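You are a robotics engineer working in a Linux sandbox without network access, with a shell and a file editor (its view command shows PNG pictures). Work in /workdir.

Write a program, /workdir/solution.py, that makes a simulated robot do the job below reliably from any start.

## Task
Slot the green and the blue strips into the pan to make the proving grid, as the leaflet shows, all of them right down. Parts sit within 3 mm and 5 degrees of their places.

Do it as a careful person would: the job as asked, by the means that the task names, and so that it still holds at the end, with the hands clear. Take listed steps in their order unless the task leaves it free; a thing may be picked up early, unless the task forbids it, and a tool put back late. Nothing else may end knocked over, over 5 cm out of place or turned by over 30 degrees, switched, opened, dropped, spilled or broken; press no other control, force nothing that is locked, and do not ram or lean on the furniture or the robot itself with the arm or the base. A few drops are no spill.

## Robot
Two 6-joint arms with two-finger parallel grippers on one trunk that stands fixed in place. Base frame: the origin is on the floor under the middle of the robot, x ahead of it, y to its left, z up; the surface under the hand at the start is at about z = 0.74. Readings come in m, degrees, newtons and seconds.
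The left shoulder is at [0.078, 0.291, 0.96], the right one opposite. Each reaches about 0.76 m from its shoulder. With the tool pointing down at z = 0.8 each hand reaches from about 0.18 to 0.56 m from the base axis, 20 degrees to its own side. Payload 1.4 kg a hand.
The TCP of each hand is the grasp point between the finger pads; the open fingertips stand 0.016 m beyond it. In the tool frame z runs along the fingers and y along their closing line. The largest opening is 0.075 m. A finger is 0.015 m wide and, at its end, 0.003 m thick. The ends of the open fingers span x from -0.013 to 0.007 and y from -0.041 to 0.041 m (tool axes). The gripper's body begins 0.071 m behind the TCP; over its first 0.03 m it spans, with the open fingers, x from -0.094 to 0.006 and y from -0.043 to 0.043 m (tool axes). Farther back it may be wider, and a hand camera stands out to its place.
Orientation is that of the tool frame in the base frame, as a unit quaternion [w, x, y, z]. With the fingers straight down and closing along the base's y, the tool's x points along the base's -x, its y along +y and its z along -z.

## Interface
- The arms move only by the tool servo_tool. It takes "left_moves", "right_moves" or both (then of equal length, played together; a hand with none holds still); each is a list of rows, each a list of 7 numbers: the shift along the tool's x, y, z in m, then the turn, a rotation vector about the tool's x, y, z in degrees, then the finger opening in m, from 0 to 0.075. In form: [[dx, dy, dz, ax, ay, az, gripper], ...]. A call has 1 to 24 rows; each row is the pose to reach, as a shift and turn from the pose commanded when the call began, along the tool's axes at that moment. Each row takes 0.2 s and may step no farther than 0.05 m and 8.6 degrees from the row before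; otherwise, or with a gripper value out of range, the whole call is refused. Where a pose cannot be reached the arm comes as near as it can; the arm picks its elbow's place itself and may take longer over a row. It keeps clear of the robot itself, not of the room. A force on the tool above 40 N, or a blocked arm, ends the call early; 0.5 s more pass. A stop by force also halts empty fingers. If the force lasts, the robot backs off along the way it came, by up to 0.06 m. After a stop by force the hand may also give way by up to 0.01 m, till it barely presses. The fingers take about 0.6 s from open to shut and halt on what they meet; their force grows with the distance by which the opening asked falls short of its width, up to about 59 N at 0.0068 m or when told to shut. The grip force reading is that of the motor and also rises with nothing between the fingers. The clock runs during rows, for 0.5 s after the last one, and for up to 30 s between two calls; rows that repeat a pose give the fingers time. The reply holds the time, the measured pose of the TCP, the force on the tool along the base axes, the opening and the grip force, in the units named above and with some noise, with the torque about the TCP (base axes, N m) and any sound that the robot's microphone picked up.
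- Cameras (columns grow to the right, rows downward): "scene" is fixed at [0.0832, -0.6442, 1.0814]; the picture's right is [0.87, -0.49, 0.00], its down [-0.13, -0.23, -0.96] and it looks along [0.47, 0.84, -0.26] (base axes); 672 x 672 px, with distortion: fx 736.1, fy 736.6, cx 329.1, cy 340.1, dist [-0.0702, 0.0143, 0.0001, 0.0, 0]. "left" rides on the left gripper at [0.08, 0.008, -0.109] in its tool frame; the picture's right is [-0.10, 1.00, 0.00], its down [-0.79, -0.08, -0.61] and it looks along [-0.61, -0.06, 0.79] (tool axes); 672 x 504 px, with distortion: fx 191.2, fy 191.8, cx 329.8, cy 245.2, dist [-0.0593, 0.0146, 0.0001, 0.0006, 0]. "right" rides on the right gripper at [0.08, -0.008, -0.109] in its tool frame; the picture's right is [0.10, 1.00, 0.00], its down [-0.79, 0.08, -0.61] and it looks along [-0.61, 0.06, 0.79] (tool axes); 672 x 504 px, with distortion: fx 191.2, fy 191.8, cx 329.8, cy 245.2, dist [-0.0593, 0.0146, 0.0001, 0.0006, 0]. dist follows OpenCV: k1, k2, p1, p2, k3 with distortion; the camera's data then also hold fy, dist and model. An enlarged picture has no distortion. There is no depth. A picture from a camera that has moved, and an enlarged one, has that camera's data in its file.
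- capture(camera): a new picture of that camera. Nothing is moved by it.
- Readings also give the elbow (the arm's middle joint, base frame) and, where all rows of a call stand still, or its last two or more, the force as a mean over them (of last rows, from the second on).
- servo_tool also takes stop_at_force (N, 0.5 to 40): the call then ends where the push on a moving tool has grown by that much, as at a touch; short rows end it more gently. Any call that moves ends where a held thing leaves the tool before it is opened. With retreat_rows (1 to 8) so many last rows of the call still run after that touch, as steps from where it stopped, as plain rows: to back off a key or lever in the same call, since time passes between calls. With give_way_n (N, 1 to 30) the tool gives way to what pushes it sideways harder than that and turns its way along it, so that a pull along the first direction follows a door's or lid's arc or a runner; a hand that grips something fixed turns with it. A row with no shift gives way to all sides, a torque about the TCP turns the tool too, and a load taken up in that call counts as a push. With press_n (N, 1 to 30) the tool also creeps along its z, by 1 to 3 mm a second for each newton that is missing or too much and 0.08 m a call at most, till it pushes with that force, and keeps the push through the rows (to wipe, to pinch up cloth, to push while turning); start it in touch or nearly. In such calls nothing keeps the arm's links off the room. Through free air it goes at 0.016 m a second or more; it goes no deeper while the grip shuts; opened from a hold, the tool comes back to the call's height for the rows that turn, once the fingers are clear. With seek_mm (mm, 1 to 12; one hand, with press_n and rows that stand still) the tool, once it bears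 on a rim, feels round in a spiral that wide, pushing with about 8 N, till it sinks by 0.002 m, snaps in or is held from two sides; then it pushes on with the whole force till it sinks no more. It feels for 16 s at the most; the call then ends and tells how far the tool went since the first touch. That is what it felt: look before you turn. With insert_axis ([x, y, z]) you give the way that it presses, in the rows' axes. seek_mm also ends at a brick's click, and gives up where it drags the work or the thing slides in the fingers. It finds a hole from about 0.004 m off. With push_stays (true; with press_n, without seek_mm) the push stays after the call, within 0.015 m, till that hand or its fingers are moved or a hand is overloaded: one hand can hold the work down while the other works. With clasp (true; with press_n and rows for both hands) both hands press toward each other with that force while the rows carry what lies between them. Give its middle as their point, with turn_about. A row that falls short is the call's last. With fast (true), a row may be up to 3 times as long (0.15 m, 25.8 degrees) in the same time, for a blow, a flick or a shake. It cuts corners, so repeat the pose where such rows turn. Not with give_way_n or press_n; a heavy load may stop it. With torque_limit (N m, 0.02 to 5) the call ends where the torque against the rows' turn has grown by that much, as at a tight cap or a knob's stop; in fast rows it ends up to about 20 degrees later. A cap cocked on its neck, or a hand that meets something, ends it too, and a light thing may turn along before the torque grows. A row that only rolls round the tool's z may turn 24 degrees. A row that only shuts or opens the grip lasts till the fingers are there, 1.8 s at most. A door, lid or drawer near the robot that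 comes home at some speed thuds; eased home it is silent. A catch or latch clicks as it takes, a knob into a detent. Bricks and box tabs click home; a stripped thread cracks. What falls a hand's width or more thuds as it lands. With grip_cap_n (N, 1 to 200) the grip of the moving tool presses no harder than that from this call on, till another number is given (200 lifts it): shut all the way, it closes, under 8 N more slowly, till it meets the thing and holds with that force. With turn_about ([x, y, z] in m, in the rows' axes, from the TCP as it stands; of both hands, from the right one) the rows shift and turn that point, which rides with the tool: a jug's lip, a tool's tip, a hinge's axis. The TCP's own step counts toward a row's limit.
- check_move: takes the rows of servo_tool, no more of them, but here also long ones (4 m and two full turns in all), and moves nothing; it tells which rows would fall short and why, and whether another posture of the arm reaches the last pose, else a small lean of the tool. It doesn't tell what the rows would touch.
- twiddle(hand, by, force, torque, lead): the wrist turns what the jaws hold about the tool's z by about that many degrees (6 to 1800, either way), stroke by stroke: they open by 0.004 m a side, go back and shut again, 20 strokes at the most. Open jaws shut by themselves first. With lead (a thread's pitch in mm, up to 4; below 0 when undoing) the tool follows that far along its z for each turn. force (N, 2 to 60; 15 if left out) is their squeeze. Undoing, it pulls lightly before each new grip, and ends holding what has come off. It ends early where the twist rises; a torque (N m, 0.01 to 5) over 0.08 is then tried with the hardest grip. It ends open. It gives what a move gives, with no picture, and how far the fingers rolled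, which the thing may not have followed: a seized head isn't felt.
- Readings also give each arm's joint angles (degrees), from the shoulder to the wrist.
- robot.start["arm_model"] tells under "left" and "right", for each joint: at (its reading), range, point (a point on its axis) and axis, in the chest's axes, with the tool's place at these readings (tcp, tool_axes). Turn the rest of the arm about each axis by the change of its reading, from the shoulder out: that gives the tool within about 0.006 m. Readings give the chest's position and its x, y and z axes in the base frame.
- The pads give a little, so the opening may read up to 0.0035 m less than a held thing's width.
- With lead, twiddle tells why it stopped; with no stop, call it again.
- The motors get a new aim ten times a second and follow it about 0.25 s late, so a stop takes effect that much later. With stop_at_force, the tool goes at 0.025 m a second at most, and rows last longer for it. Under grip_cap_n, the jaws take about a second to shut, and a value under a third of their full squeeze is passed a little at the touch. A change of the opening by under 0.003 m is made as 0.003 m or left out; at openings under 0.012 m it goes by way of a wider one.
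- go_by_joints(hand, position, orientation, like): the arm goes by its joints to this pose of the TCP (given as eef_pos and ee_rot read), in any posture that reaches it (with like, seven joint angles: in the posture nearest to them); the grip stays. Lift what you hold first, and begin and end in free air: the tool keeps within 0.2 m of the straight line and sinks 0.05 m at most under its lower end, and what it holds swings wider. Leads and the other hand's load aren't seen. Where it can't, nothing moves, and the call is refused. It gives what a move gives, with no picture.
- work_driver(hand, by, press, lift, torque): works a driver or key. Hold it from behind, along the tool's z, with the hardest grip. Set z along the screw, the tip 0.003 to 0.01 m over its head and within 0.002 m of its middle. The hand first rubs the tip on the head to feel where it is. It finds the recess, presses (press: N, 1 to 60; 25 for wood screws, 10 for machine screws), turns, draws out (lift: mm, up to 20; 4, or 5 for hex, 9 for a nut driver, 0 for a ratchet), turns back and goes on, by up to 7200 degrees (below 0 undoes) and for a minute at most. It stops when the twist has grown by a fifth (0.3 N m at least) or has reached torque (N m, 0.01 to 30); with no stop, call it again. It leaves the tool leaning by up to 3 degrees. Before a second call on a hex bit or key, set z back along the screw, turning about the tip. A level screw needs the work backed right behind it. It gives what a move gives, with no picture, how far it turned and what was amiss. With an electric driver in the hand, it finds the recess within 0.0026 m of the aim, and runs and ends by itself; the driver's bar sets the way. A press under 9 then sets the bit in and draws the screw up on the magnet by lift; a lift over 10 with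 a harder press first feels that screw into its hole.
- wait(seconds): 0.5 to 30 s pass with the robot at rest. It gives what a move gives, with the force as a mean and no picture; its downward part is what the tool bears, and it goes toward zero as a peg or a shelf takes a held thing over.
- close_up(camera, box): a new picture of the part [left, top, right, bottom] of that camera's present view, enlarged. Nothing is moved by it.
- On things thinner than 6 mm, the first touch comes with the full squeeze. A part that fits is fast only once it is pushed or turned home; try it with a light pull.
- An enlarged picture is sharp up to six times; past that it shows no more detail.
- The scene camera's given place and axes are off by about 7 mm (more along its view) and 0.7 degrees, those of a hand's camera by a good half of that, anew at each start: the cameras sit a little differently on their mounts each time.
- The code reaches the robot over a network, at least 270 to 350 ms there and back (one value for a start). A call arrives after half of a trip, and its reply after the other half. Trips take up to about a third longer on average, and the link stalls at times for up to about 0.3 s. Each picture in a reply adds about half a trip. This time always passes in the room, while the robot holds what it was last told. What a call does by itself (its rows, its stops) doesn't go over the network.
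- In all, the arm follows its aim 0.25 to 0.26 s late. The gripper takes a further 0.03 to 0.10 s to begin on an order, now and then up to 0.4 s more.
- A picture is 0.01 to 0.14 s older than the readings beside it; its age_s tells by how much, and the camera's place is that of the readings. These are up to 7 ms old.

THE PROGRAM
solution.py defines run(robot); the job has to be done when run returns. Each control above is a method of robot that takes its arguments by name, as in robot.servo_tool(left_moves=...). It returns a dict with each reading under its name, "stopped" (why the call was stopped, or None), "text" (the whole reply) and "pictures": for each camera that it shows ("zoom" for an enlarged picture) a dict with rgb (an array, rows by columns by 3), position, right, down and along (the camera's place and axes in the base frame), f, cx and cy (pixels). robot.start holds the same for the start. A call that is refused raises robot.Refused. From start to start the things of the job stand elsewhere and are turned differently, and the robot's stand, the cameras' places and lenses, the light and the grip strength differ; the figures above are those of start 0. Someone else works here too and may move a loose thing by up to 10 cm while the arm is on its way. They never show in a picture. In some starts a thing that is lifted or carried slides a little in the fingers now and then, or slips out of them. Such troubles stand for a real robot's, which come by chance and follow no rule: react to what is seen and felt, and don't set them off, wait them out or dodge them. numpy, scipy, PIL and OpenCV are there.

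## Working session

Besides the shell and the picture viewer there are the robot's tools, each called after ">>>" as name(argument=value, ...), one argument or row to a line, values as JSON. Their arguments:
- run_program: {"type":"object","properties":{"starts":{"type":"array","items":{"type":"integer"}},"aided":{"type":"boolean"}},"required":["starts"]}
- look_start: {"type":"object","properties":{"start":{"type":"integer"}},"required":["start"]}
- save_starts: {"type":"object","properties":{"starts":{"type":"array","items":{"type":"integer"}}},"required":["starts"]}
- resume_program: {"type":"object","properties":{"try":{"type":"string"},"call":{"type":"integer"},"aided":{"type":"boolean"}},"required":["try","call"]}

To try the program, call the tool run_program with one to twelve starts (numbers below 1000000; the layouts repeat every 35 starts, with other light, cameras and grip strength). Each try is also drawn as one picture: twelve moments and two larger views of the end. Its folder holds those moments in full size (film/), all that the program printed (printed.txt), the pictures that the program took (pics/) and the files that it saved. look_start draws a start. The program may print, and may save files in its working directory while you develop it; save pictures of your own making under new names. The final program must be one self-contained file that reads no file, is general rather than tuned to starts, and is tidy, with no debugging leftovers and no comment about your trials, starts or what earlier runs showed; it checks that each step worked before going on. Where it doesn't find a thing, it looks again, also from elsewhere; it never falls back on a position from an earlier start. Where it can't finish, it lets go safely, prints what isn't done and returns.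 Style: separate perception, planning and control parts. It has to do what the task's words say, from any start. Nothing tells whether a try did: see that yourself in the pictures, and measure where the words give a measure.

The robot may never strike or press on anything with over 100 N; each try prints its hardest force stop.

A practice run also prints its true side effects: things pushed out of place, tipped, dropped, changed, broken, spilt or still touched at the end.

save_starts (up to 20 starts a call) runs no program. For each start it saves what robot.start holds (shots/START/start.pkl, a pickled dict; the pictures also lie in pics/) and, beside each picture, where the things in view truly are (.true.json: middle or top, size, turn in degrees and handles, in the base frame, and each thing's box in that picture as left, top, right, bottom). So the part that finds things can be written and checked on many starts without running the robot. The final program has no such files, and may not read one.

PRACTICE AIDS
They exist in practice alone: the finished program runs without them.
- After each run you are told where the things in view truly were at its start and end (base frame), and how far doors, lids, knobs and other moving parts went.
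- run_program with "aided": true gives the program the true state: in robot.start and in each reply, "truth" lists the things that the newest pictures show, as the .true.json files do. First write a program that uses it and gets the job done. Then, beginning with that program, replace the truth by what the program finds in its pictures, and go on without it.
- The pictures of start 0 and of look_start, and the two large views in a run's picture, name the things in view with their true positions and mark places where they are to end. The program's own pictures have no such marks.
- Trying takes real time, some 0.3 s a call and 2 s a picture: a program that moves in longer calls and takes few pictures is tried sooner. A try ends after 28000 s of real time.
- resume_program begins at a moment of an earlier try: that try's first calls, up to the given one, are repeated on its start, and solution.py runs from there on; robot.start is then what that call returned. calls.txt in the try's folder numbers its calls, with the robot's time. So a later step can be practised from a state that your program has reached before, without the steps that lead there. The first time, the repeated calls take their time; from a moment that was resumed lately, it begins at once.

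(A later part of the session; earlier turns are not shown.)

>>> run_program(
  starts=[0,2,3,4,5,6],
  aided=true,
)

```text
start 0: the program ran to its end; ended at 1026 s after 410 calls; force stops 0; side effects: none; picture: runs/020_start0/film.png
truly, at the start (base frame, m): slotted pan middle [0.436, 0.055, 0.754], turned -9.0 degrees; long green strip middle [0.49, 0.21, 0.764], turned 0.0 degrees; long green strip middle [0.49, 0.246, 0.764], turned 0.0 degrees; long green strip middle [0.49, 0.282, 0.764], turned 0.0 degrees; short blue strip middle [0.49, -0.11, 0.764], turned 0.0 degrees; short blue strip middle [0.49, -0.146, 0.764], turned 0.0 degrees; short blue strip middle [0.49, -0.182, 0.764], turned 0.0 degrees; short blue strip middle [0.49, -0.218, 0.764], turned 0.0 degrees; small crock middle [0.535, -0.42, 0.812], turned 180.0 degrees; red knob middle [0.51, 0.425, 0.755], turned -90.0 degrees
truly, at the end (base frame, m): slotted pan middle [0.436, 0.055, 0.754], turned -9.0 degrees; long green strip middle [0.442, 0.097, 0.767], turned -9.0 degrees; long green strip middle [0.436, 0.055, 0.767], turned -9.0 degrees; long green strip middle [0.43, 0.014, 0.767], turned -9.0 degrees; short blue strip middle [0.498, 0.046, 0.767], turned 81.0 degrees; short blue strip middle [0.456, 0.052, 0.767], turned 81.0 degrees; short blue strip middle [0.415, 0.058, 0.767], turned 81.0 degrees; short blue strip middle [0.373, 0.065, 0.767], turned 81.0 degrees; small crock middle [0.535, -0.42, 0.812], turned 180.0 degrees; red knob middle [0.51, 0.425, 0.755], turned -90.0 degrees; brass screw cap middle [0.455, 0.495, 0.747], turned -90.0 degrees; plunger middle [0.565, 0.495, 0.794], turned -90.0 degrees; press stand middle [0.515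, 0.62, 0.781], turned -90.0 degrees
[47] injected drop; [259] injected drop

start 2: the program ran to its end; ended at 1129 s after 443 calls; force stops 0; side effects: none; picture: runs/020_start2/film.png
truly, at the start (base frame, m): slotted pan middle [0.374, 0.05, 0.754], turned 167.0 degrees; long green strip middle [0.49, 0.21, 0.764], turned 0.0 degrees; long green strip middle [0.49, 0.246, 0.764], turned 0.0 degrees; long green strip middle [0.49, 0.282, 0.764], turned 0.0 degrees; short blue strip middle [0.49, -0.11, 0.764], turned 0.0 degrees; short blue strip middle [0.49, -0.146, 0.764], turned 0.0 degrees; short blue strip middle [0.49, -0.182, 0.764], turned 0.0 degrees; short blue strip middle [0.49, -0.218, 0.764], turned 0.0 degrees; brass screw cap middle [0.455, 0.495, 0.747], turned -90.0 degrees; small crock middle [0.535, -0.42, 0.812], turned 180.0 degrees; red knob middle [0.51, 0.425, 0.755], turned -90.0 degrees; press stand middle [0.515, 0.62, 0.781], turned -90.0 degrees; plunger middle [0.565, 0.495, 0.794], turned -90.0 degrees; brass noodle die middle [0.455, 0.745, 0.745], turned -90.0 degrees
truly, at the end (base frame, m): slotted pan middle [0.374, 0.05, 0.754], turned 167.0 degrees; long green strip middle [0.383, 0.091, 0.767], turned -13.0 degrees; long green strip middle [0.374, 0.05, 0.767], turned -13.0 degrees; long green strip middle [0.364, 0.01, 0.767], turned -13.0 degrees; short blue strip middle [0.435, 0.036, 0.767], turned 77.0 degrees; short blue strip middle [0.394, 0.046, 0.767], turned 77.0 degrees; short blue strip middle [0.353, 0.055, 0.767], turned 77.0 degrees; short blue strip middle [0.312, 0.065, 0.767], turned 77.0 degrees; small crock middle [0.535, -0.42, 0.812], turned 180.0 degrees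; red knob middle [0.51, 0.425, 0.755], turned -90.0 degrees; brass screw cap middle [0.455, 0.495, 0.747], turned -90.0 degrees; plunger middle [0.565, 0.495, 0.794], turned -90.0 degrees; press stand middle [0.515, 0.62, 0.781], turned -90.0 degrees
[107] injected drop; [333] injected drop

start 3: the program ran to its end; ended at 1514 s after 471 calls; force stops 0; side effects: none; picture: runs/020_start3/film.png
truly, at the start (base frame, m): slotted pan middle [0.577, 0.057, 0.754], turned -100.0 degrees; long green strip middle [0.54, 0.21, 0.764], turned 0.0 degrees; long green strip middle [0.54, 0.246, 0.764], turned 0.0 degrees; long green strip middle [0.54, 0.282, 0.764], turned 0.0 degrees; short blue strip middle [0.54, -0.11, 0.764], turned 0.0 degrees; short blue strip middle [0.54, -0.146, 0.764], turned 0.0 degrees; short blue strip middle [0.54, -0.182, 0.764], turned 0.0 degrees; short blue strip middle [0.54, -0.218, 0.764], turned 0.0 degrees; brass screw cap middle [0.505, 0.495, 0.747], turned -90.0 degrees; small crock middle [0.585, -0.42, 0.812], turned 180.0 degrees; red knob middle [0.56, 0.425, 0.755], turned -90.0 degrees; press stand middle [0.565, 0.62, 0.781], turned -90.0 degrees; plunger middle [0.615, 0.495, 0.794], turned -90.0 degrees; brass noodle die middle [0.505, 0.745, 0.745], turned -90.0 degrees
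truly, at the end (base frame, m): slotted pan middle [0.561, 0.06, 0.754], turned -100.0 degrees; long green strip middle [0.54, 0.21, 0.764], turned 0.0 degrees; long green strip middle [0.54, 0.246, 0.764], turned 0.0 degrees; long green strip middle [0.54, 0.282, 0.764], turned 0.0 degrees; short blue strip middle [0.54, -0.11, 0.764], turned 0.0 degrees; short blue strip middle [0.54, -0.146, 0.764], turned 0.0 degrees; short blue strip middle [0.54, -0.182, 0.764], turned 0.0 degrees; short blue strip middle [0.54, -0.218, 0.764], turned 0.0 degrees; small crock middle [0.585, -0.42, 0.812], turned 180.0 degrees; red knob middle [0.56, 0.425, 0.755], turned -90.0 degrees; brass screw cap middle [0.505, 0.495, 0.747], turned -90.0 degrees; plunger middle [0.615, 0.495, 0.794], turned -90.0 degrees; press stand middle [0.565, 0.62, 0.781], turned -90.0 degrees
 cannot reach [0.6 0.1 0.8]; [365] the left hand cannot reach [0.6 0.1 0.8]; [391] the left hand cannot reach [0.6 0.1 0.8]; [417] the left hand cannot reach [0.6 0.1 0.8]; [443] the left hand cannot reach [0.6 0.1 0.8]; [469] the left hand cannot reach [0.6 0.1 0.8]; [471] SAYS Not done: 3 of the green strips are not in their slots; [471] SAYS Not done: 4 of the blue strips are not in their slots

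start 4: the program ran to its end; ended at 1176 s after 466 calls; force stops 0; side effects: none; picture: runs/020_start4/film.png
truly, at the start (base frame, m): slotted pan middle [0.495, 0.065, 0.754], turned -179.0 degrees; long green strip middle [0.49, 0.21, 0.764], turned 0.0 degrees; long green strip middle [0.49, 0.246, 0.764], turned 0.0 degrees; long green strip middle [0.49, 0.282, 0.764], turned 0.0 degrees; short blue strip middle [0.49, -0.11, 0.764], turned 0.0 degrees; short blue strip middle [0.49, -0.146, 0.764], turned 0.0 degrees; short blue strip middle [0.49, -0.182, 0.764], turned 0.0 degrees; short blue strip middle [0.49, -0.218, 0.764], turned 0.0 degrees; small crock middle [0.535, -0.42, 0.812], turned -180.0 degrees; brass screw cap middle [0.455, 0.495, 0.747], turned -90.0 degrees; red knob middle [0.51, 0.425, 0.755], turned -90.0 degrees; press stand middle [0.515, 0.62, 0.781], turned -90.0 degrees; plunger middle [0.565, 0.495, 0.794], turned -90.0 degrees; brass noodle die middle [0.455, 0.745, 0.745], turned -90.0 degrees
truly, at the end (base frame, m): slotted pan middle [0.393, 0.065, 0.754], turned -179.0 degrees; long green strip middle [0.392, 0.107, 0.767], turned 1.0 degrees; long green strip middle [0.393, 0.065, 0.767], turned 1.0 degrees; long green strip middle [0.393, 0.024, 0.767], turned 1.0 degrees; short blue strip middle [0.455, 0.066, 0.767], turned 91.0 degrees; short blue strip middle [0.414, 0.066, 0.767], turned 91.0 degrees; short blue strip middle [0.372, 0.065, 0.767], turned 91.0 degrees; short blue strip middle [0.33, 0.064, 0.767], turned 91.0 degrees; small crock middle [0.535, -0.42, 0.812], turned -180.0 degrees; red knob middle [0.51, 0.425, 0.755], turned -90.0 degrees; brass screw cap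 middle [0.455, 0.495, 0.747], turned -90.0 degrees; plunger middle [0.565, 0.495, 0.794], turned -90.0 degrees; press stand middle [0.515, 0.62, 0.781], turned -90.0 degrees
[134] injected drop; [249] injected drop

start 5: the program ran to its end; ended at 1264 s after 480 calls; force stops 0; side effects: none; picture: runs/020_start5/film.png
truly, at the start (base frame, m): slotted pan middle [0.437, 0.065, 0.754], turned 169.0 degrees; long green strip middle [0.49, 0.21, 0.764], turned 0.0 degrees; long green strip middle [0.49, 0.246, 0.764], turned 0.0 degrees; long green strip middle [0.49, 0.282, 0.764], turned 0.0 degrees; short blue strip middle [0.49, -0.11, 0.764], turned 0.0 degrees; short blue strip middle [0.49, -0.146, 0.764], turned 0.0 degrees; short blue strip middle [0.49, -0.182, 0.764], turned 0.0 degrees; short blue strip middle [0.49, -0.218, 0.764], turned 0.0 degrees; small crock middle [0.535, -0.42, 0.812], turned 180.0 degrees; brass screw cap middle [0.455, 0.495, 0.747], turned -90.0 degrees; red knob middle [0.51, 0.425, 0.755], turned -90.0 degrees; press stand middle [0.515, 0.62, 0.781], turned -90.0 degrees; plunger middle [0.565, 0.495, 0.794], turned -90.0 degrees; brass noodle die middle [0.455, 0.745, 0.745], turned -90.0 degrees
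truly, at the end (base frame, m): slotted pan middle [0.437, 0.065, 0.754], turned 169.0 degrees; long green strip middle [0.429, 0.024, 0.767], turned -11.0 degrees; long green strip middle [0.445, 0.106, 0.767], turned -11.0 degrees; long green strip middle [0.437, 0.065, 0.767], turned -11.0 degrees; short blue strip middle [0.499, 0.053, 0.767], turned 79.0 degrees; short blue strip middle [0.458, 0.061, 0.767], turned 79.0 degrees; short blue strip middle [0.416, 0.069, 0.767], turned 79.0 degrees; short blue strip middle [0.375, 0.077, 0.767], turned 79.0 degrees; small crock middle [0.535, -0.42, 0.812], turned 180.0 degrees; red knob middle [0.51, 0.425, 0.755], turned -90.0 degrees; brass screw cap middle [0.455, 0.495, 0.747], turned -90.0 degrees; plunger middle [0.565, 0.495, 0.794], turned -90.0 degrees; press stand middle [0.515, 0.62, 0.781], turned -90.0 degrees
[47] injected drop; [311] injected drop; [337] a green strip is not seen under the blue ones; [428] the views of the pan do not agree; [454] the views of the pan do not agree

start 6: the program ran to its end; ended at 2359 s after 853 calls; force stops 0; side effects: none; picture: runs/020_start6/film.png
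truly, at the start (base frame, m): slotted pan middle [0.496, 0.051, 0.754], turned -81.0 degrees; long green strip middle [0.49, 0.21, 0.764], turned 0.0 degrees; long green strip middle [0.49, 0.246, 0.764], turned 0.0 degrees; long green strip middle [0.49, 0.282, 0.764], turned 0.0 degrees; short blue strip middle [0.49, -0.11, 0.764], turned 0.0 degrees; short blue strip middle [0.49, -0.146, 0.764], turned 0.0 degrees; short blue strip middle [0.49, -0.182, 0.764], turned 0.0 degrees; short blue strip middle [0.49, -0.218, 0.764], turned 0.0 degrees; small crock middle [0.535, -0.42, 0.812], turned 180.0 degrees; red knob middle [0.51, 0.425, 0.755], turned -90.0 degrees; brass screw cap middle [0.455, 0.495, 0.747], turned -90.0 degrees; plunger middle [0.565, 0.495, 0.794], turned -90.0 degrees
truly, at the end (base frame, m): slotted pan middle [0.36, 0.027, 0.754], turned -80.0 degrees; long green strip middle [0.401, 0.034, 0.767], turned -80.0 degrees; long green strip middle [0.36, 0.028, 0.767], turned -80.0 degrees; long green strip middle [0.319, 0.02, 0.767], turned -80.0 degrees; short blue strip middle [0.371, -0.035, 0.767], turned 10.0 degrees; short blue strip middle [0.349, 0.089, 0.767], turned -170.0 degrees; short blue strip middle [0.364, 0.007, 0.767], turned 10.0 degrees; short blue strip middle [0.356, 0.048, 0.767], turned 10.0 degrees; small crock middle [0.535, -0.42, 0.812], turned 180.0 degrees; red knob middle [0.51, 0.425, 0.755], turned -90.0 degrees; brass screw cap middle [0.455, 0.495, 0.747], turned -90.0 degrees; plunger middle [0.565, 0.495, 0.794], turned -90.0 degrees; press stand middle [0.515, 0.62, 0.781], turned -90.0 degrees
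[169] injected drop; [276] the pan is not where it was; [397] injected drop; [440] the left hand did not get hold of a blue strip; [668] a green strip is not seen under the blue ones; [748] a green strip is not where it was; [775] a green strip is not seen under the blue ones; [801] a green strip is not seen under the blue ones; [827] a green strip is not seen under the blue ones
```

```bash
cd /workdir && wc -l src/*.py && cat build.sh && cat src/00_head.py src/10_parts.py src/20_view.py
```

```text
   89 src/00_head.py
  122 src/10_parts.py
  229 src/20_view.py
  117 src/30_detect.py
  209 src/35_scene.py
   57 src/40_kin.py
  284 src/45_plan.py
  165 src/50_arm.py
  317 src/70_task.py
 1589 total
#!/bin/bash
cd /workdir
if [ "$1" = final ]; then cat src/*.py > solution.py; else cat src/*.py dev/debug.py "$@" > solution.py; fi
python3 -c "import solution" && wc -l solution.py
"""Slot the green and then the blue strips into the pan to make the proving grid."""
import contextlib
import itertools
from typing import NamedTuple

import cv2
import numpy as np
from scipy.optimize import least_squares
from scipy.spatial.transform import Rotation

MM = 1e-3
DEG = np.pi / 180
HANDS = ("left", "right")
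TABLE_Z = 0.74


class Trouble(Exception):
    """A step did not work."""


# ======================================================================================
# Geometry: poses are 4 x 4 matrices, twists are (shift, rotation vector)
# ======================================================================================

def rotation(vector):
    return cv2.Rodrigues(np.asarray(vector, float))[0]


def rotation_vector(matrix):
    return Rotation.from_matrix(matrix).as_rotvec()


def frame(axes=np.eye(3), origin=(0, 0, 0)):
    pose = np.eye(4)
    pose[:3, :3], pose[:3, 3] = axes, origin
    return pose


def shift(x=0.0, y=0.0, z=0.0):
    return frame(origin=(x, y, z))


def turn(x=0.0, y=0.0, z=0.0):
    return frame(rotation((x, y, z)))


def inverse(pose):
    return np.linalg.inv(pose)


def apply(pose, points):
    return np.asarray(points) @ pose[:3, :3].T + pose[:3, 3]


def from_twist(twist):
    return frame(rotation(twist[3:]), twist[:3])


def to_twist(pose):
    return np.r_[pose[:3, 3], rotation_vector(pose[:3, :3])]


def offset(base, pose):
    """The twist that leads from base to pose, in the axes of base."""
    return to_twist(inverse(base) @ pose)


def orthonormal(axes):
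    u, _, vt = np.linalg.svd(np.asarray(axes, float))
    return u @ vt


def unit(vectors):
    return vectors / (np.linalg.norm(vectors, axis=-1, keepdims=True) + 1e-12)


def heading(pose):
    return np.arctan2(pose[1, 0], pose[0, 0])


def spread(shift_mm, turn_deg):
    """Standard deviations of a twist; each part is one number or three."""
    return np.r_[np.ones(3) * shift_mm * MM, np.ones(3) * turn_deg * DEG]


def box_corners(low, high):
    return np.array(list(itertools.product(*zip(low, high))), float)


# ======================================================================================
# The parts: origin in the middle of the underside, x along the length, z up
# ======================================================================================

PAN_HALF = np.array([116.7, 95.7]) * MM
PAN_INNER = np.array([105, 84]) * MM
PAN_RIM = 28 * MM
PAN_FLOOR = 6 * MM
SLOT_FLOOR = 7 * MM
SLOT_DEPTH = 8 * MM
SLOT_HALF = 2.5 * MM
CHAMFER = 1.5 * MM
STRIP_HEIGHT = 40 * MM
STRIP_HALF = 2 * MM
NOTCH_DEPTH = 20 * MM
HALF_LENGTH = {"green": 112.5 * MM, "blue": 91.5 * MM}
SLOTS = {"green": np.array([-42, 0, 42]) * MM, "blue": np.array([-63, -21, 21, 63]) * MM}


class Shape:
    """Sample points on a part's edges, and boxes that stand for its bulk."""

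    def __init__(self, edges, boxes, spacing=3 * MM):
        rows = []
        for start, end, face_a, face_b in edges:
            count = max(1, round(np.linalg.norm(end - start) / spacing))
            rows += [(start + (end - start) * (k + 0.5) / count, unit(end - start), face_a, face_b)
                     for k in range(count)]
        self.points, self.tangents, self.face_a, self.face_b = map(np.array, zip(*rows))
        self.boxes = np.sort(np.array(boxes, float), axis=1)
        self.corners = box_corners(self.boxes[:, 0].min(0), self.boxes[:, 1].max(0))


def notched_line(centres, level, root):
    """(x, z) corners of chamfered notches that run from z = level to z = root."""
    lip = level + np.sign(root - level) * CHAMFER
    flank = [(SLOT_HALF + CHAMFER, level), (SLOT_HALF, lip), (SLOT_HALF, root)]
    return [corner for c in centres
            for corner in [(c - x, z) for x, z in flank] + [(c + x, z) for x, z in flank[::-1]]]


def plate_edges(outline, front, back, with_back=True):
    """Edges of a plate between y = front and y = back with a clockwise (x, z) outline."""
    ring = np.array([(x, 0, z) for x, z in outline])
    across = np.array([0.0, 1, 0])
    normals = np.cross(unit(np.roll(ring, -1, 0) - ring), across)
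    edges = []
    for k, (start, end) in enumerate(zip(ring, np.roll(ring, -1, 0))):
        edges.append((start + front * across, end + front * across, normals[k], -across))
        if with_back:
            edges.append((start + back * across, end + back * across, normals[k], across))
        edges.append((start + front * across, start + back * across, normals[k], normals[k - 1]))
    return edges


def teeth(half_length, centres, y_range, z_range):
    """Boxes that fill the room between notches."""
    stops = np.sort(np.r_[-half_length, centres - SLOT_HALF, centres + SLOT_HALF, half_length])
    return [np.array([span, y_range, z_range]).T for span in stops.reshape(-1, 2)]


def strip_shape(colour):
    half, top, sides = HALF_LENGTH[colour], STRIP_HEIGHT, (-STRIP_HALF, STRIP_HALF)
    if colour == "green":
        notches, cut, solid, bevel = SLOTS["blue"], (NOTCH_DEPTH, top), (0, NOTCH_DEPTH), 2 * MM
        outline = [(-half, top), *notched_line(notches, top, NOTCH_DEPTH), (half, top),
                   (half, bevel), (half - bevel, 0), (bevel - half, 0), (-half, bevel)]
    else:
        notches, cut, solid = SLOTS["green"], (0, NOTCH_DEPTH), (NOTCH_DEPTH, top)
        outline = [(-half, top), (half, top), (half, 0),
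                   *notched_line(notches, 0, NOTCH_DEPTH)[::-1], (-half, 0)]
    boxes = teeth(half, notches, sides, cut) + [np.array([(-half, half), sides, solid]).T]
    return Shape(plate_edges(outline, *sides), boxes)


def pan_shape():
    edges, boxes = [], [[(*-PAN_HALF, 0), (*PAN_HALF, PAN_FLOOR)]]
    along, out, up = np.eye(3)
    for side in range(4):
        order = slice(None, None, -1 if side % 2 else 1)
        (half, outer), (span, inner) = PAN_HALF[order], PAN_INNER[order]
        slots, back = SLOTS["green" if side % 2 else "blue"], inner + SLOT_DEPTH
        outline = [(-span, PAN_RIM), *notched_line(slots, PAN_RIM, SLOT_FLOOR), (span, PAN_RIM),
                   (span, PAN_FLOOR), (-span, PAN_FLOOR)]
        wall = [e for e in plate_edges(outline, inner, back, with_back=False)
                if abs(e[0][0] + e[1][0]) < 1.99 * span and e[2][2] > -0.5]
        wall += [((-span, inner, PAN_FLOOR), (span, inner, PAN_FLOOR), up, -out),
                 ((span, inner, PAN_FLOOR), (span, inner, PAN_RIM), -along, -out),
                 ((-half, outer, PAN_RIM), (half, outer, PAN_RIM), up, out)]
        bulk = teeth(span + SLOT_DEPTH, slots, (inner, back), (0, PAN_RIM))
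        bulk.append([(-half, back, 0), (half, outer, PAN_RIM)])
        place = turn(z=side * np.pi / 2)
        edges += [apply(place, np.array(edge)) for edge in wall]
        boxes += [apply(place, box) for box in bulk]
    return Shape(edges, boxes)


def rack_shape(colour):
    """The pieces of the rack's two bars that hold one strip, in the frame of that strip."""
    edges, boxes = [], []
    for side in (-1, 1):
        left, right = side * (HALF_LENGTH[colour] - 30 * MM) + np.array([-8, 8]) * MM
        low, high, reach = np.array([-4, 14, 18]) * MM
        edges += plate_edges([(left, high), (right, high), (right, low), (left, low)], -reach, reach)
        boxes.append([(left, -reach, low), (right, reach, high)])
    return Shape(edges, boxes)


SHAPES = {"pan": pan_shape(), "green": strip_shape("green"), "blue": strip_shape("blue"),
          "green rack": rack_shape("green"), "blue rack": rack_shape("blue")}


class Body:
    """A part of the job and where it is believed to be."""

    def __init__(self, kind, pose):
        self.kind, self.shape, self.pose = kind, SHAPES[kind], pose

    def corners(self):
        return apply(self.pose, self.shape.corners)


# ======================================================================================
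# Perception: pictures, and fitting the parts' edges to them
# ======================================================================================

class View:
    """A picture with its camera. read_pose is what the robot reports, pose the best estimate."""

    def __init__(self, picture):
        axes = np.array([picture["right"], picture["down"], picture["along"]], float).T
        self.read_pose = frame(orthonormal(axes), picture["position"])
        self.pose = self.read_pose.copy()
        self.focal = np.array([picture["f"], picture.get("fy", picture["f"])])
        self.centre = np.array([picture["cx"], picture["cy"]]) - 0.5
        self.distortion = np.asarray(picture.get("dist", np.zeros(5)), float)
        self.light = cv2.GaussianBlur(np.asarray(picture["rgb"], np.float32) ** 2, (0, 0), 0.6)
        self.rgb = np.sqrt(self.light)
        self.size = np.array(self.rgb.shape[1::-1])
        self.hidden = np.zeros(self.rgb.shape[:2], np.uint8)

    def to_pixels(self, local):
        """Pixels of points given in the camera's axes."""
        xy = np.clip(local[..., :2] / np.maximum(local[..., 2:], 1e-3), -6, 6)
        if self.distortion.any():
            k1, k2, p1, p2, _ = self.distortion
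            x, y = xy[..., :1], xy[..., 1:]
            r2 = np.minimum(x * x + y * y, 6)
            xy = xy * (1 + k1 * r2 + k2 * r2 * r2 + 2 * p1 * y + 2 * p2 * x) + r2 * [p2, p1]
        return xy * self.focal + self.centre

    def project(self, points):
        return self.to_pixels(apply(inverse(self.pose), points))

    def shows(self, pixels, border=3):
        """Which pixels lie in the picture and are not covered by the robot."""
        inside = np.all((pixels >= border) & (pixels <= self.size - 1 - border), axis=-1)
        col, row = np.moveaxis(np.clip(np.rint(pixels), 0, self.size - 1).astype(int), -1, 0)
        return inside & (self.hidden[row, col] == 0)

    def colours(self, pixels):
        return np.sqrt(cv2.remap(self.light, pixels.astype(np.float32), None, cv2.INTER_LINEAR,
                                 borderMode=cv2.BORDER_REPLICATE))

    def outline(self, hulls):
        """A mask of where the convex hulls of some point sets lie in the picture."""
        mask = np.zeros_like(self.hidden)
        for points in hulls:
            local = apply(inverse(self.pose), points)
            local = local[local[:, 2] > 0.01]
            if len(local) > 2:
                cv2.fillConvexPoly(mask, cv2.convexHull(self.to_pixels(local).astype(np.int32)), 1)
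        return mask


def tint(rgb, colour):
    """How much the colours are those of a green or blue strip, from 0 to 1."""
    r, g, b = np.moveaxis(rgb + 8.0, -1, 0)
    if colour == "green":
        return np.clip((np.log(g / np.maximum(r, b)) - 0.10) / 0.16, 0, 1)
    return np.clip((np.minimum(np.log(b / r), 2.5 * np.log(b / g)) - 0.22) / 0.25, 0, 1)


def any_tint(rgb):
    return np.maximum(tint(rgb, "green"), tint(rgb, "blue"))


def warmth(rgb):
    """High on the wooden top, low on the metal pan."""
    return np.log((rgb[..., 0] + 8.0) / (rgb[..., 2] + 8.0))


def obstructed(eye, points, bodies, skin=0.25 * MM):
    """Which points are hidden from the eye by one of the bodies."""
    hidden = np.zeros(len(points), bool)
    for body in bodies:
        to_body = inverse(body.pose)
        origin = apply(to_body, eye)
        reciprocal = (1 / (apply(to_body, points) - origin + 1e-12)).T[:, :, None]
        near = (body.shape.boxes[:, 0] + skin - origin).T[:, None] * reciprocal
        far = (body.shape.boxes[:, 1] - skin - origin).T[:, None] * reciprocal
        enter, leave = np.minimum(near, far).max(0), np.maximum(near, far).min(0)
        hidden |= ((enter < leave) & (enter < 1) & (leave > 0)).any(1)
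    return hidden


class EdgeMatch:
    """The picture edges found within reach (pixels) of a body's visible edges."""

    CANDIDATES = 5

    def __init__(self, view, body, scene, reach):
        self.view, self.body = view, body
        shape, eye = body.shape, view.pose[:3, 3]
        to_camera = inverse(view.pose) @ body.pose
        sight = unit(apply(inverse(body.pose), eye) - shape.points)
        squareness = np.array([(face * sight).sum(1) for face in (shape.face_a, shape.face_b)])
        sees_a, sees_b = squareness > 0
        pixels = view.to_pixels(apply(to_camera, shape.points))
        keep = np.flatnonzero((squareness.max(0) > 0.1) & view.shows(pixels)
                              & (np.abs((shape.tangents * sight).sum(1)) < 0.97))
        if body.kind == "pan":
            keep = keep[any_tint(view.colours(pixels[None]))[0, keep] < 0.9]
        keep = keep[~obstructed(eye, apply(body.pose, shape.points[keep]), scene)]
        self.points, self.pixels = shape.points[keep], pixels[keep]
        self.outline = (sees_a != sees_b)[keep]

        def seen(directions):
            return view.to_pixels(apply(to_camera, self.points + 1e-4 * directions[keep])) - self.pixels

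        tangents = unit(seen(shape.tangents))
        self.normals = tangents[:, ::-1] * [1, -1]
        outward = seen(shape.face_a * (sees_a != sees_b)[:, None] + shape.face_b)
        self.normals[(self.normals * outward).sum(1) < 0] *= -1
        self.found = self.merit = np.zeros((len(keep), self.CANDIDATES))
        if len(keep):
            self._search(tangents, reach)

    def _search(self, tangents, reach):
        steps = np.arange(-reach - 3, reach + 4.0)
        line = self.pixels[:, None] + steps[:, None] * self.normals[:, None]
        light = np.mean([self.view.colours(line + k * tangents[:, None]) ** 2 for k in (-1.5, 0, 1.5)], 0)
        slope = np.linalg.norm(light[:, 3:-1] - light[:, 1:-3], axis=2)
        before, here, after = slope[:, :-2], slope[:, 1:-1], slope[:, 2:]
        profile = np.sqrt(light)
        contrast = np.linalg.norm(profile[:, 4:-2] - profile[:, 2:-4], axis=2) / 2
        merit = np.clip((contrast - 3) / (contrast + 10), 0, 1) * ((here >= before) & (here > after))
        inner, outer = profile[:, 1:-5], profile[:, 5:-1]
        if self.body.kind == "pan":
            on_rim = np.isclose(np.abs(self.points[:, :2]), PAN_HALF).any(1)[:, None]
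            warming = warmth(outer) - warmth(inner)
            merit *= (1 - any_tint(inner)) * np.where(
                on_rim, np.clip(warming / 0.15, 0.15, 1).clip(any_tint(outer)),
                np.clip(1.5 - np.abs(warming) / 0.18, 0.15, 1) * (1 - any_tint(outer)))
        else:
            beyond = tint(outer, self.body.kind)
            merit *= tint(inner, self.body.kind) * np.where(self.outline[:, None], 1 - 0.6 * beyond, beyond)
        place = steps[3:-3] + np.clip(0.5 * (before - after) / np.minimum(before - 2 * here + after, -1e-6), -1, 1)
        best = np.argsort(-merit, axis=1)[:, :self.CANDIDATES]
        self.found, self.merit = np.take_along_axis(place, best, 1), np.take_along_axis(merit, best, 1)

    def misses(self, blur):
        """For each sample, the distance to its likeliest picture edge and the weight of that edge."""
        moved = ((self.view.project(apply(self.body.pose, self.points)) - self.pixels) * self.normals).sum(1)
        miss = self.found - moved[:, None]
        weight = self.merit * np.exp(-0.5 * (miss / blur) ** 2)
        pick = np.arange(len(miss)), weight.argmax(1)
        return miss[pick], weight[pick]

    def gradients(self):
        """How the samples move along their normals with a twist of the camera and of the body."""
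        to_camera = inverse(self.view.pose) @ self.body.pose
        local = apply(to_camera, self.points)
        nudged = self.view.to_pixels(local[:, None] + 1e-5 * np.eye(3)) - self.view.to_pixels(local)[:, None]
        in_camera = (nudged * self.normals[:, None]).sum(2) / 1e-5
        in_body = in_camera @ to_camera[:3, :3]
        return (-np.hstack([in_camera, np.cross(local, in_camera)]),
                np.hstack([in_body, np.cross(self.points, in_body)]))

    def hits(self):
        miss, weight = self.misses(1.5)
        return (np.abs(miss) < 1.2) & (weight > 0.04)


class Fit:
    """Moves views and bodies until the bodies' edges lie on the pictures' edges.

    priors maps each thing that may move to the pose at which it is expected and the spread about that.
    """

    def __init__(self, views, bodies, scene, priors, reach):
        reach = np.clip(reach, 5, 40)
        for reach in [round(reach * 0.6 ** k) for k in range(6) if reach * 0.6 ** k > 4] + [3]:
            matches = [EdgeMatch(view, body, scene, reach) for view in views for body in bodies]
            self.matches = [match for match in matches if len(match.points)]
            for share in (0.6, 0.5, 0.4, 0.3, 0.22):
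                self._step(priors, max(reach * share, 0.8))
        if any(np.abs(offset(expected, thing.pose) / sigma).max() > 5 for thing, (expected, sigma) in priors.items()):
            self.matches = []
        self.poses = {thing: thing.pose for thing in priors}
        self.samples = sum(len(match.points) for match in self.matches)
        self.support = sum(match.hits().sum() for match in self.matches) / (self.samples + 10)
        self.score = sum(np.sqrt(match.misses(0.8)[1]).sum() for match in self.matches) / (self.samples + 100)

    def _step(self, priors, blur):
        free = list(priors)
        normal, pull = np.zeros((len(free), 6, len(free), 6)), np.zeros((len(free), 6))
        for i, (thing, (expected, sigma)) in enumerate(priors.items()):
            normal[i, :, i], pull[i] = np.diag(sigma ** -2), -offset(expected, thing.pose) / sigma ** 2
        for match in self.matches:
            miss, weight = match.misses(blur)
            weight = weight / (1 + blur ** 2)
            blocks = [(free.index(thing), block)
                      for thing, block in zip((match.view, match.body), match.gradients()) if thing in priors]
            for i, first in blocks:
                pull[i] += first.T @ (weight * miss)
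                for j, second in blocks:
                    normal[i, :, j] += (first.T * weight) @ second
        steps = np.linalg.solve(normal.reshape(pull.size, -1), pull.ravel()).reshape(-1, 6)
        for thing, step in zip(free, steps):
            thing.pose = thing.pose @ from_twist(step)


def best_fit(views, bodies, scene, trials, enough=0.86):
    """The best fit out of trials (start poses, priors, reach). The more have been made, the less support is enough."""
    best = None
    for count, (start, priors, reach) in enumerate(trials):
        for thing, (expected, _) in priors.items():
            thing.pose = start.get(thing, expected)
        fit = Fit(views, bodies, scene, priors, reach)
        if best is None or fit.score > 1.03 * best.score:
            best = fit
        if best.support > enough - min(0.02 * count, 0.16):
            break
    for thing, pose in best.poses.items():
        thing.pose = pose
    return best


def scattered(thing, doubts, views, target):
    """Trials from a thing's pose and around it, for doubts (spread, number); the views look at the target."""
    zoom = max(view.focal[0] / np.linalg.norm(view.pose[:3, 3] - target.pose[:3, 3]) for view in views)
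    lever = 0.1 + np.linalg.norm(thing.pose[:3, 3] - target.pose[:3, 3]) / 2
    trials = []
    for sigma, count in doubts:
        reach = 1.5 * zoom * (sigma[:3].max() + sigma[3:].max() * lever)
        noise = np.random.default_rng(count).normal(size=(count, 6)) * (np.arange(count) > 0)[:, None]
        trials += [({thing: thing.pose @ from_twist(row * sigma)}, {thing: (thing.pose, sigma)}, reach) for row in noise]
    return trials
```

```bash
cd /workdir && cat src/30_detect.py
```

```text
# ======================================================================================
# Perception: finding things without a guess
# ======================================================================================

WORK_AREA = np.array([[0.14, -0.42], [0.78, 0.48]])
FINGERTIP = np.array([5.5, 1.5, 16]) * MM


def plan_picture(view, height, cell):
    """The work area at a height as seen from above: colours, and which cells the view shows."""
    x, y = np.meshgrid(*(np.arange(low, high, cell) for low, high in WORK_AREA.T))
    pixels = view.project(np.dstack([x, y, np.full_like(x, height)]))
    return view.colours(pixels), view.shows(pixels)


def pan_guesses(view, cell=3 * MM):
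    """Poses at which a pan-sized grey patch is surrounded by wood, the best first."""
    rgb, shown = plan_picture(view, TABLE_Z + PAN_RIM, cell)
    if shown.mean() < 0.05:
        return []
    greyness = np.clip((np.percentile(warmth(rgb)[shown], 65) - warmth(rgb)) / 0.15 - 1.2, -1, 1)
    evidence = (greyness * shown * (1 - any_tint(rgb))).astype(np.float32)
    around = np.dstack(np.meshgrid(*[np.arange(-60, 61) * cell] * 2))
    ranked = []
    for yaw in np.arange(0, 180, 3) * DEG:
        beyond = (np.abs(around @ turn(z=yaw)[:2, :2]) - PAN_HALF).max(2)
        kernel = np.select([beyond < -0.02, beyond < 0, beyond < 0.02], [0.3, 1, -1])
        _, score, _, place = cv2.minMaxLoc(cv2.filter2D(evidence, -1, kernel, borderType=cv2.BORDER_CONSTANT))
        ranked.append((score, shift(*(WORK_AREA[0] + np.array(place) * cell), TABLE_Z) @ turn(z=yaw)))
    guesses = []
    for _, pose in sorted(ranked, key=lambda entry: -entry[0]):
        if all(abs(np.sin(heading(pose) - heading(other))) > 0.12 for other in guesses):
            guesses.append(pose)
    return guesses[:3] + [guesses[0] @ turn(z=np.pi / 2)]


def strip_guesses(view, colour, cell=1 * MM):
    """Upright poses at which a streak of the colour is as long as a strip."""
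    middle = TABLE_Z + 0.6 * STRIP_HEIGHT
    rgb, shown = plan_picture(view, middle, cell)
    mask = cv2.morphologyEx(((tint(rgb, colour) > 0.5) & shown).astype(np.uint8), cv2.MORPH_CLOSE, np.ones((3, 3)))
    guesses = []
    for contour in cv2.findContours(mask, cv2.RETR_EXTERNAL, cv2.CHAIN_APPROX_SIMPLE)[0]:
        centre, sides, angle = cv2.minAreaRect(contour)
        if abs(max(sides) * cell / (2 * HALF_LENGTH[colour]) - 1.05) < 0.2 and min(sides) * cell < 0.05:
            yaw = (angle + 90 * (sides[0] < sides[1])) * DEG
            guesses.append(shift(*(WORK_AREA[0] + np.array(centre) * cell), middle - STRIP_HEIGHT / 2) @ turn(z=yaw))
    return guesses


def fallen_strip_guesses(views, colour, known, seed):
    """Poses, leaning any way, at which a strip covers the patches of its colour that the known ones leave over."""
    evidence = []
    for view in views:
        explained = cv2.dilate(view.outline(strip.corners() for strip in known), np.ones((3, 3)))
        coloured = tint(view.rgb, colour)
        layers = np.dstack([coloured * (explained == 0), 1 - (coloured + any_tint(view.rgb)) / 2])
        evidence.append((layers * (view.hidden == 0)[..., None]).astype(np.float32))
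    face = np.array([(x * HALF_LENGTH[colour], 0, z * STRIP_HEIGHT)
                     for x in np.linspace(-0.95, 0.95, 10) for z in (-0.42, 0, 0.42)])

    def cover(states, strictness):
        axes = Rotation.from_euler("ZYX", states[:, 3:]).as_matrix()
        points, total = face @ axes.transpose(0, 2, 1) + states[:, None, :3], 0
        for view, layers in zip(views, evidence):
            seen = cv2.remap(layers, view.project(points).astype(np.float32), None, cv2.INTER_LINEAR)
            breadth = 0.2 + np.abs((unit(view.pose[:3, 3] - states[:, :3]) * axes[:, :, 1]).sum(1))
            total = total + breadth * (seen.mean(1) @ (1, -strictness))
        return total

    random = np.random.default_rng(seed)
    low, high = np.c_[WORK_AREA - [(0, 0), (0.14, 0)], (TABLE_Z, TABLE_Z + 0.06), np.outer((-1, 1), (np.pi, 0.5, np.pi))]
    states = random.uniform(low, high, (30000, 6)) * (1, 1, 1, 1, 0.3, 1)
    for progress in np.linspace(0, 1, 30):
        best = states[np.argsort(-cover(states, min(0.3 + progress, 1)))[:50]]
        noise = random.normal(size=(1000, 6)) * spread([15, 15, 10], [10, 5, 40]) * 0.05 ** progress
        states = np.clip(np.vstack([best, np.repeat(best, 20, axis=0) + noise]), low, high)
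    middle = frame(Rotation.from_euler("ZYX", best[0, 3:]).as_matrix(), best[0, :3])
    return [middle @ turn(x=(roll + flip) * DEG) @ shift(z=-STRIP_HEIGHT / 2)
            for roll in (0, -20, 20) for flip in (0, 180)]


def may_be_there(strip, views):
    """Whether the views show a strip's colours all along where its top edge should be."""
    top = apply(strip.pose, [(x * HALF_LENGTH[strip.kind], 0, STRIP_HEIGHT - MM) for x in np.linspace(-0.9, 0.9, 20)])
    seen = []
    for view in views:
        pixels = view.project(top)
        seen.extend(any_tint(view.colours(pixels[None]))[0, view.shows(pixels)] > 0.4)
    return sum(seen) > 0.8 * len(seen)


def camera_mount(views, nominal, opening):
    """The camera's pose on the tool, from where the fingertips show in views with varied backgrounds."""
    view, brightest = views[0], np.max([v.rgb.max(2) for v in views], axis=0)
    tips = np.array([(FINGERTIP + [0, opening / 2, 0]) * [1, side, 1] for side in (-1, 1)])

    def pixels(points):
        return view.to_pixels(apply(inverse(nominal), points))

    dark = brightest < 0.65 * np.percentile(brightest, 3) + 0.35 * np.median(brightest)
    dark = cv2.morphologyEx(dark.astype(np.uint8), cv2.MORPH_OPEN, np.ones((3, 3)))
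    count, labels, stats, _ = cv2.connectedComponentsWithStats(dark)
    if count < 3:
        return None
    fingers = sorted(1 + np.argsort(stats[1:, cv2.CC_STAT_AREA])[-2:], key=lambda k: stats[k, cv2.CC_STAT_LEFT])
    seen = []
    for label, tip in zip(fingers, tips):
        blob = np.argwhere(labels == label)[:, ::-1]
        reach = blob @ unit(pixels(tip) - pixels(tip - [0, 0, 0.016]))
        seen.append(blob[reach > reach.max() - 1.5].mean(0))
    result = least_squares(lambda error: (pixels(tips + error * MM) - seen).ravel(), np.zeros(3))
    if np.abs(result.fun).max() > 0.012 * view.focal[0] or np.abs(result.x).max() > 14:
        return None
    return shift(*-result.x * MM) @ nominal
```

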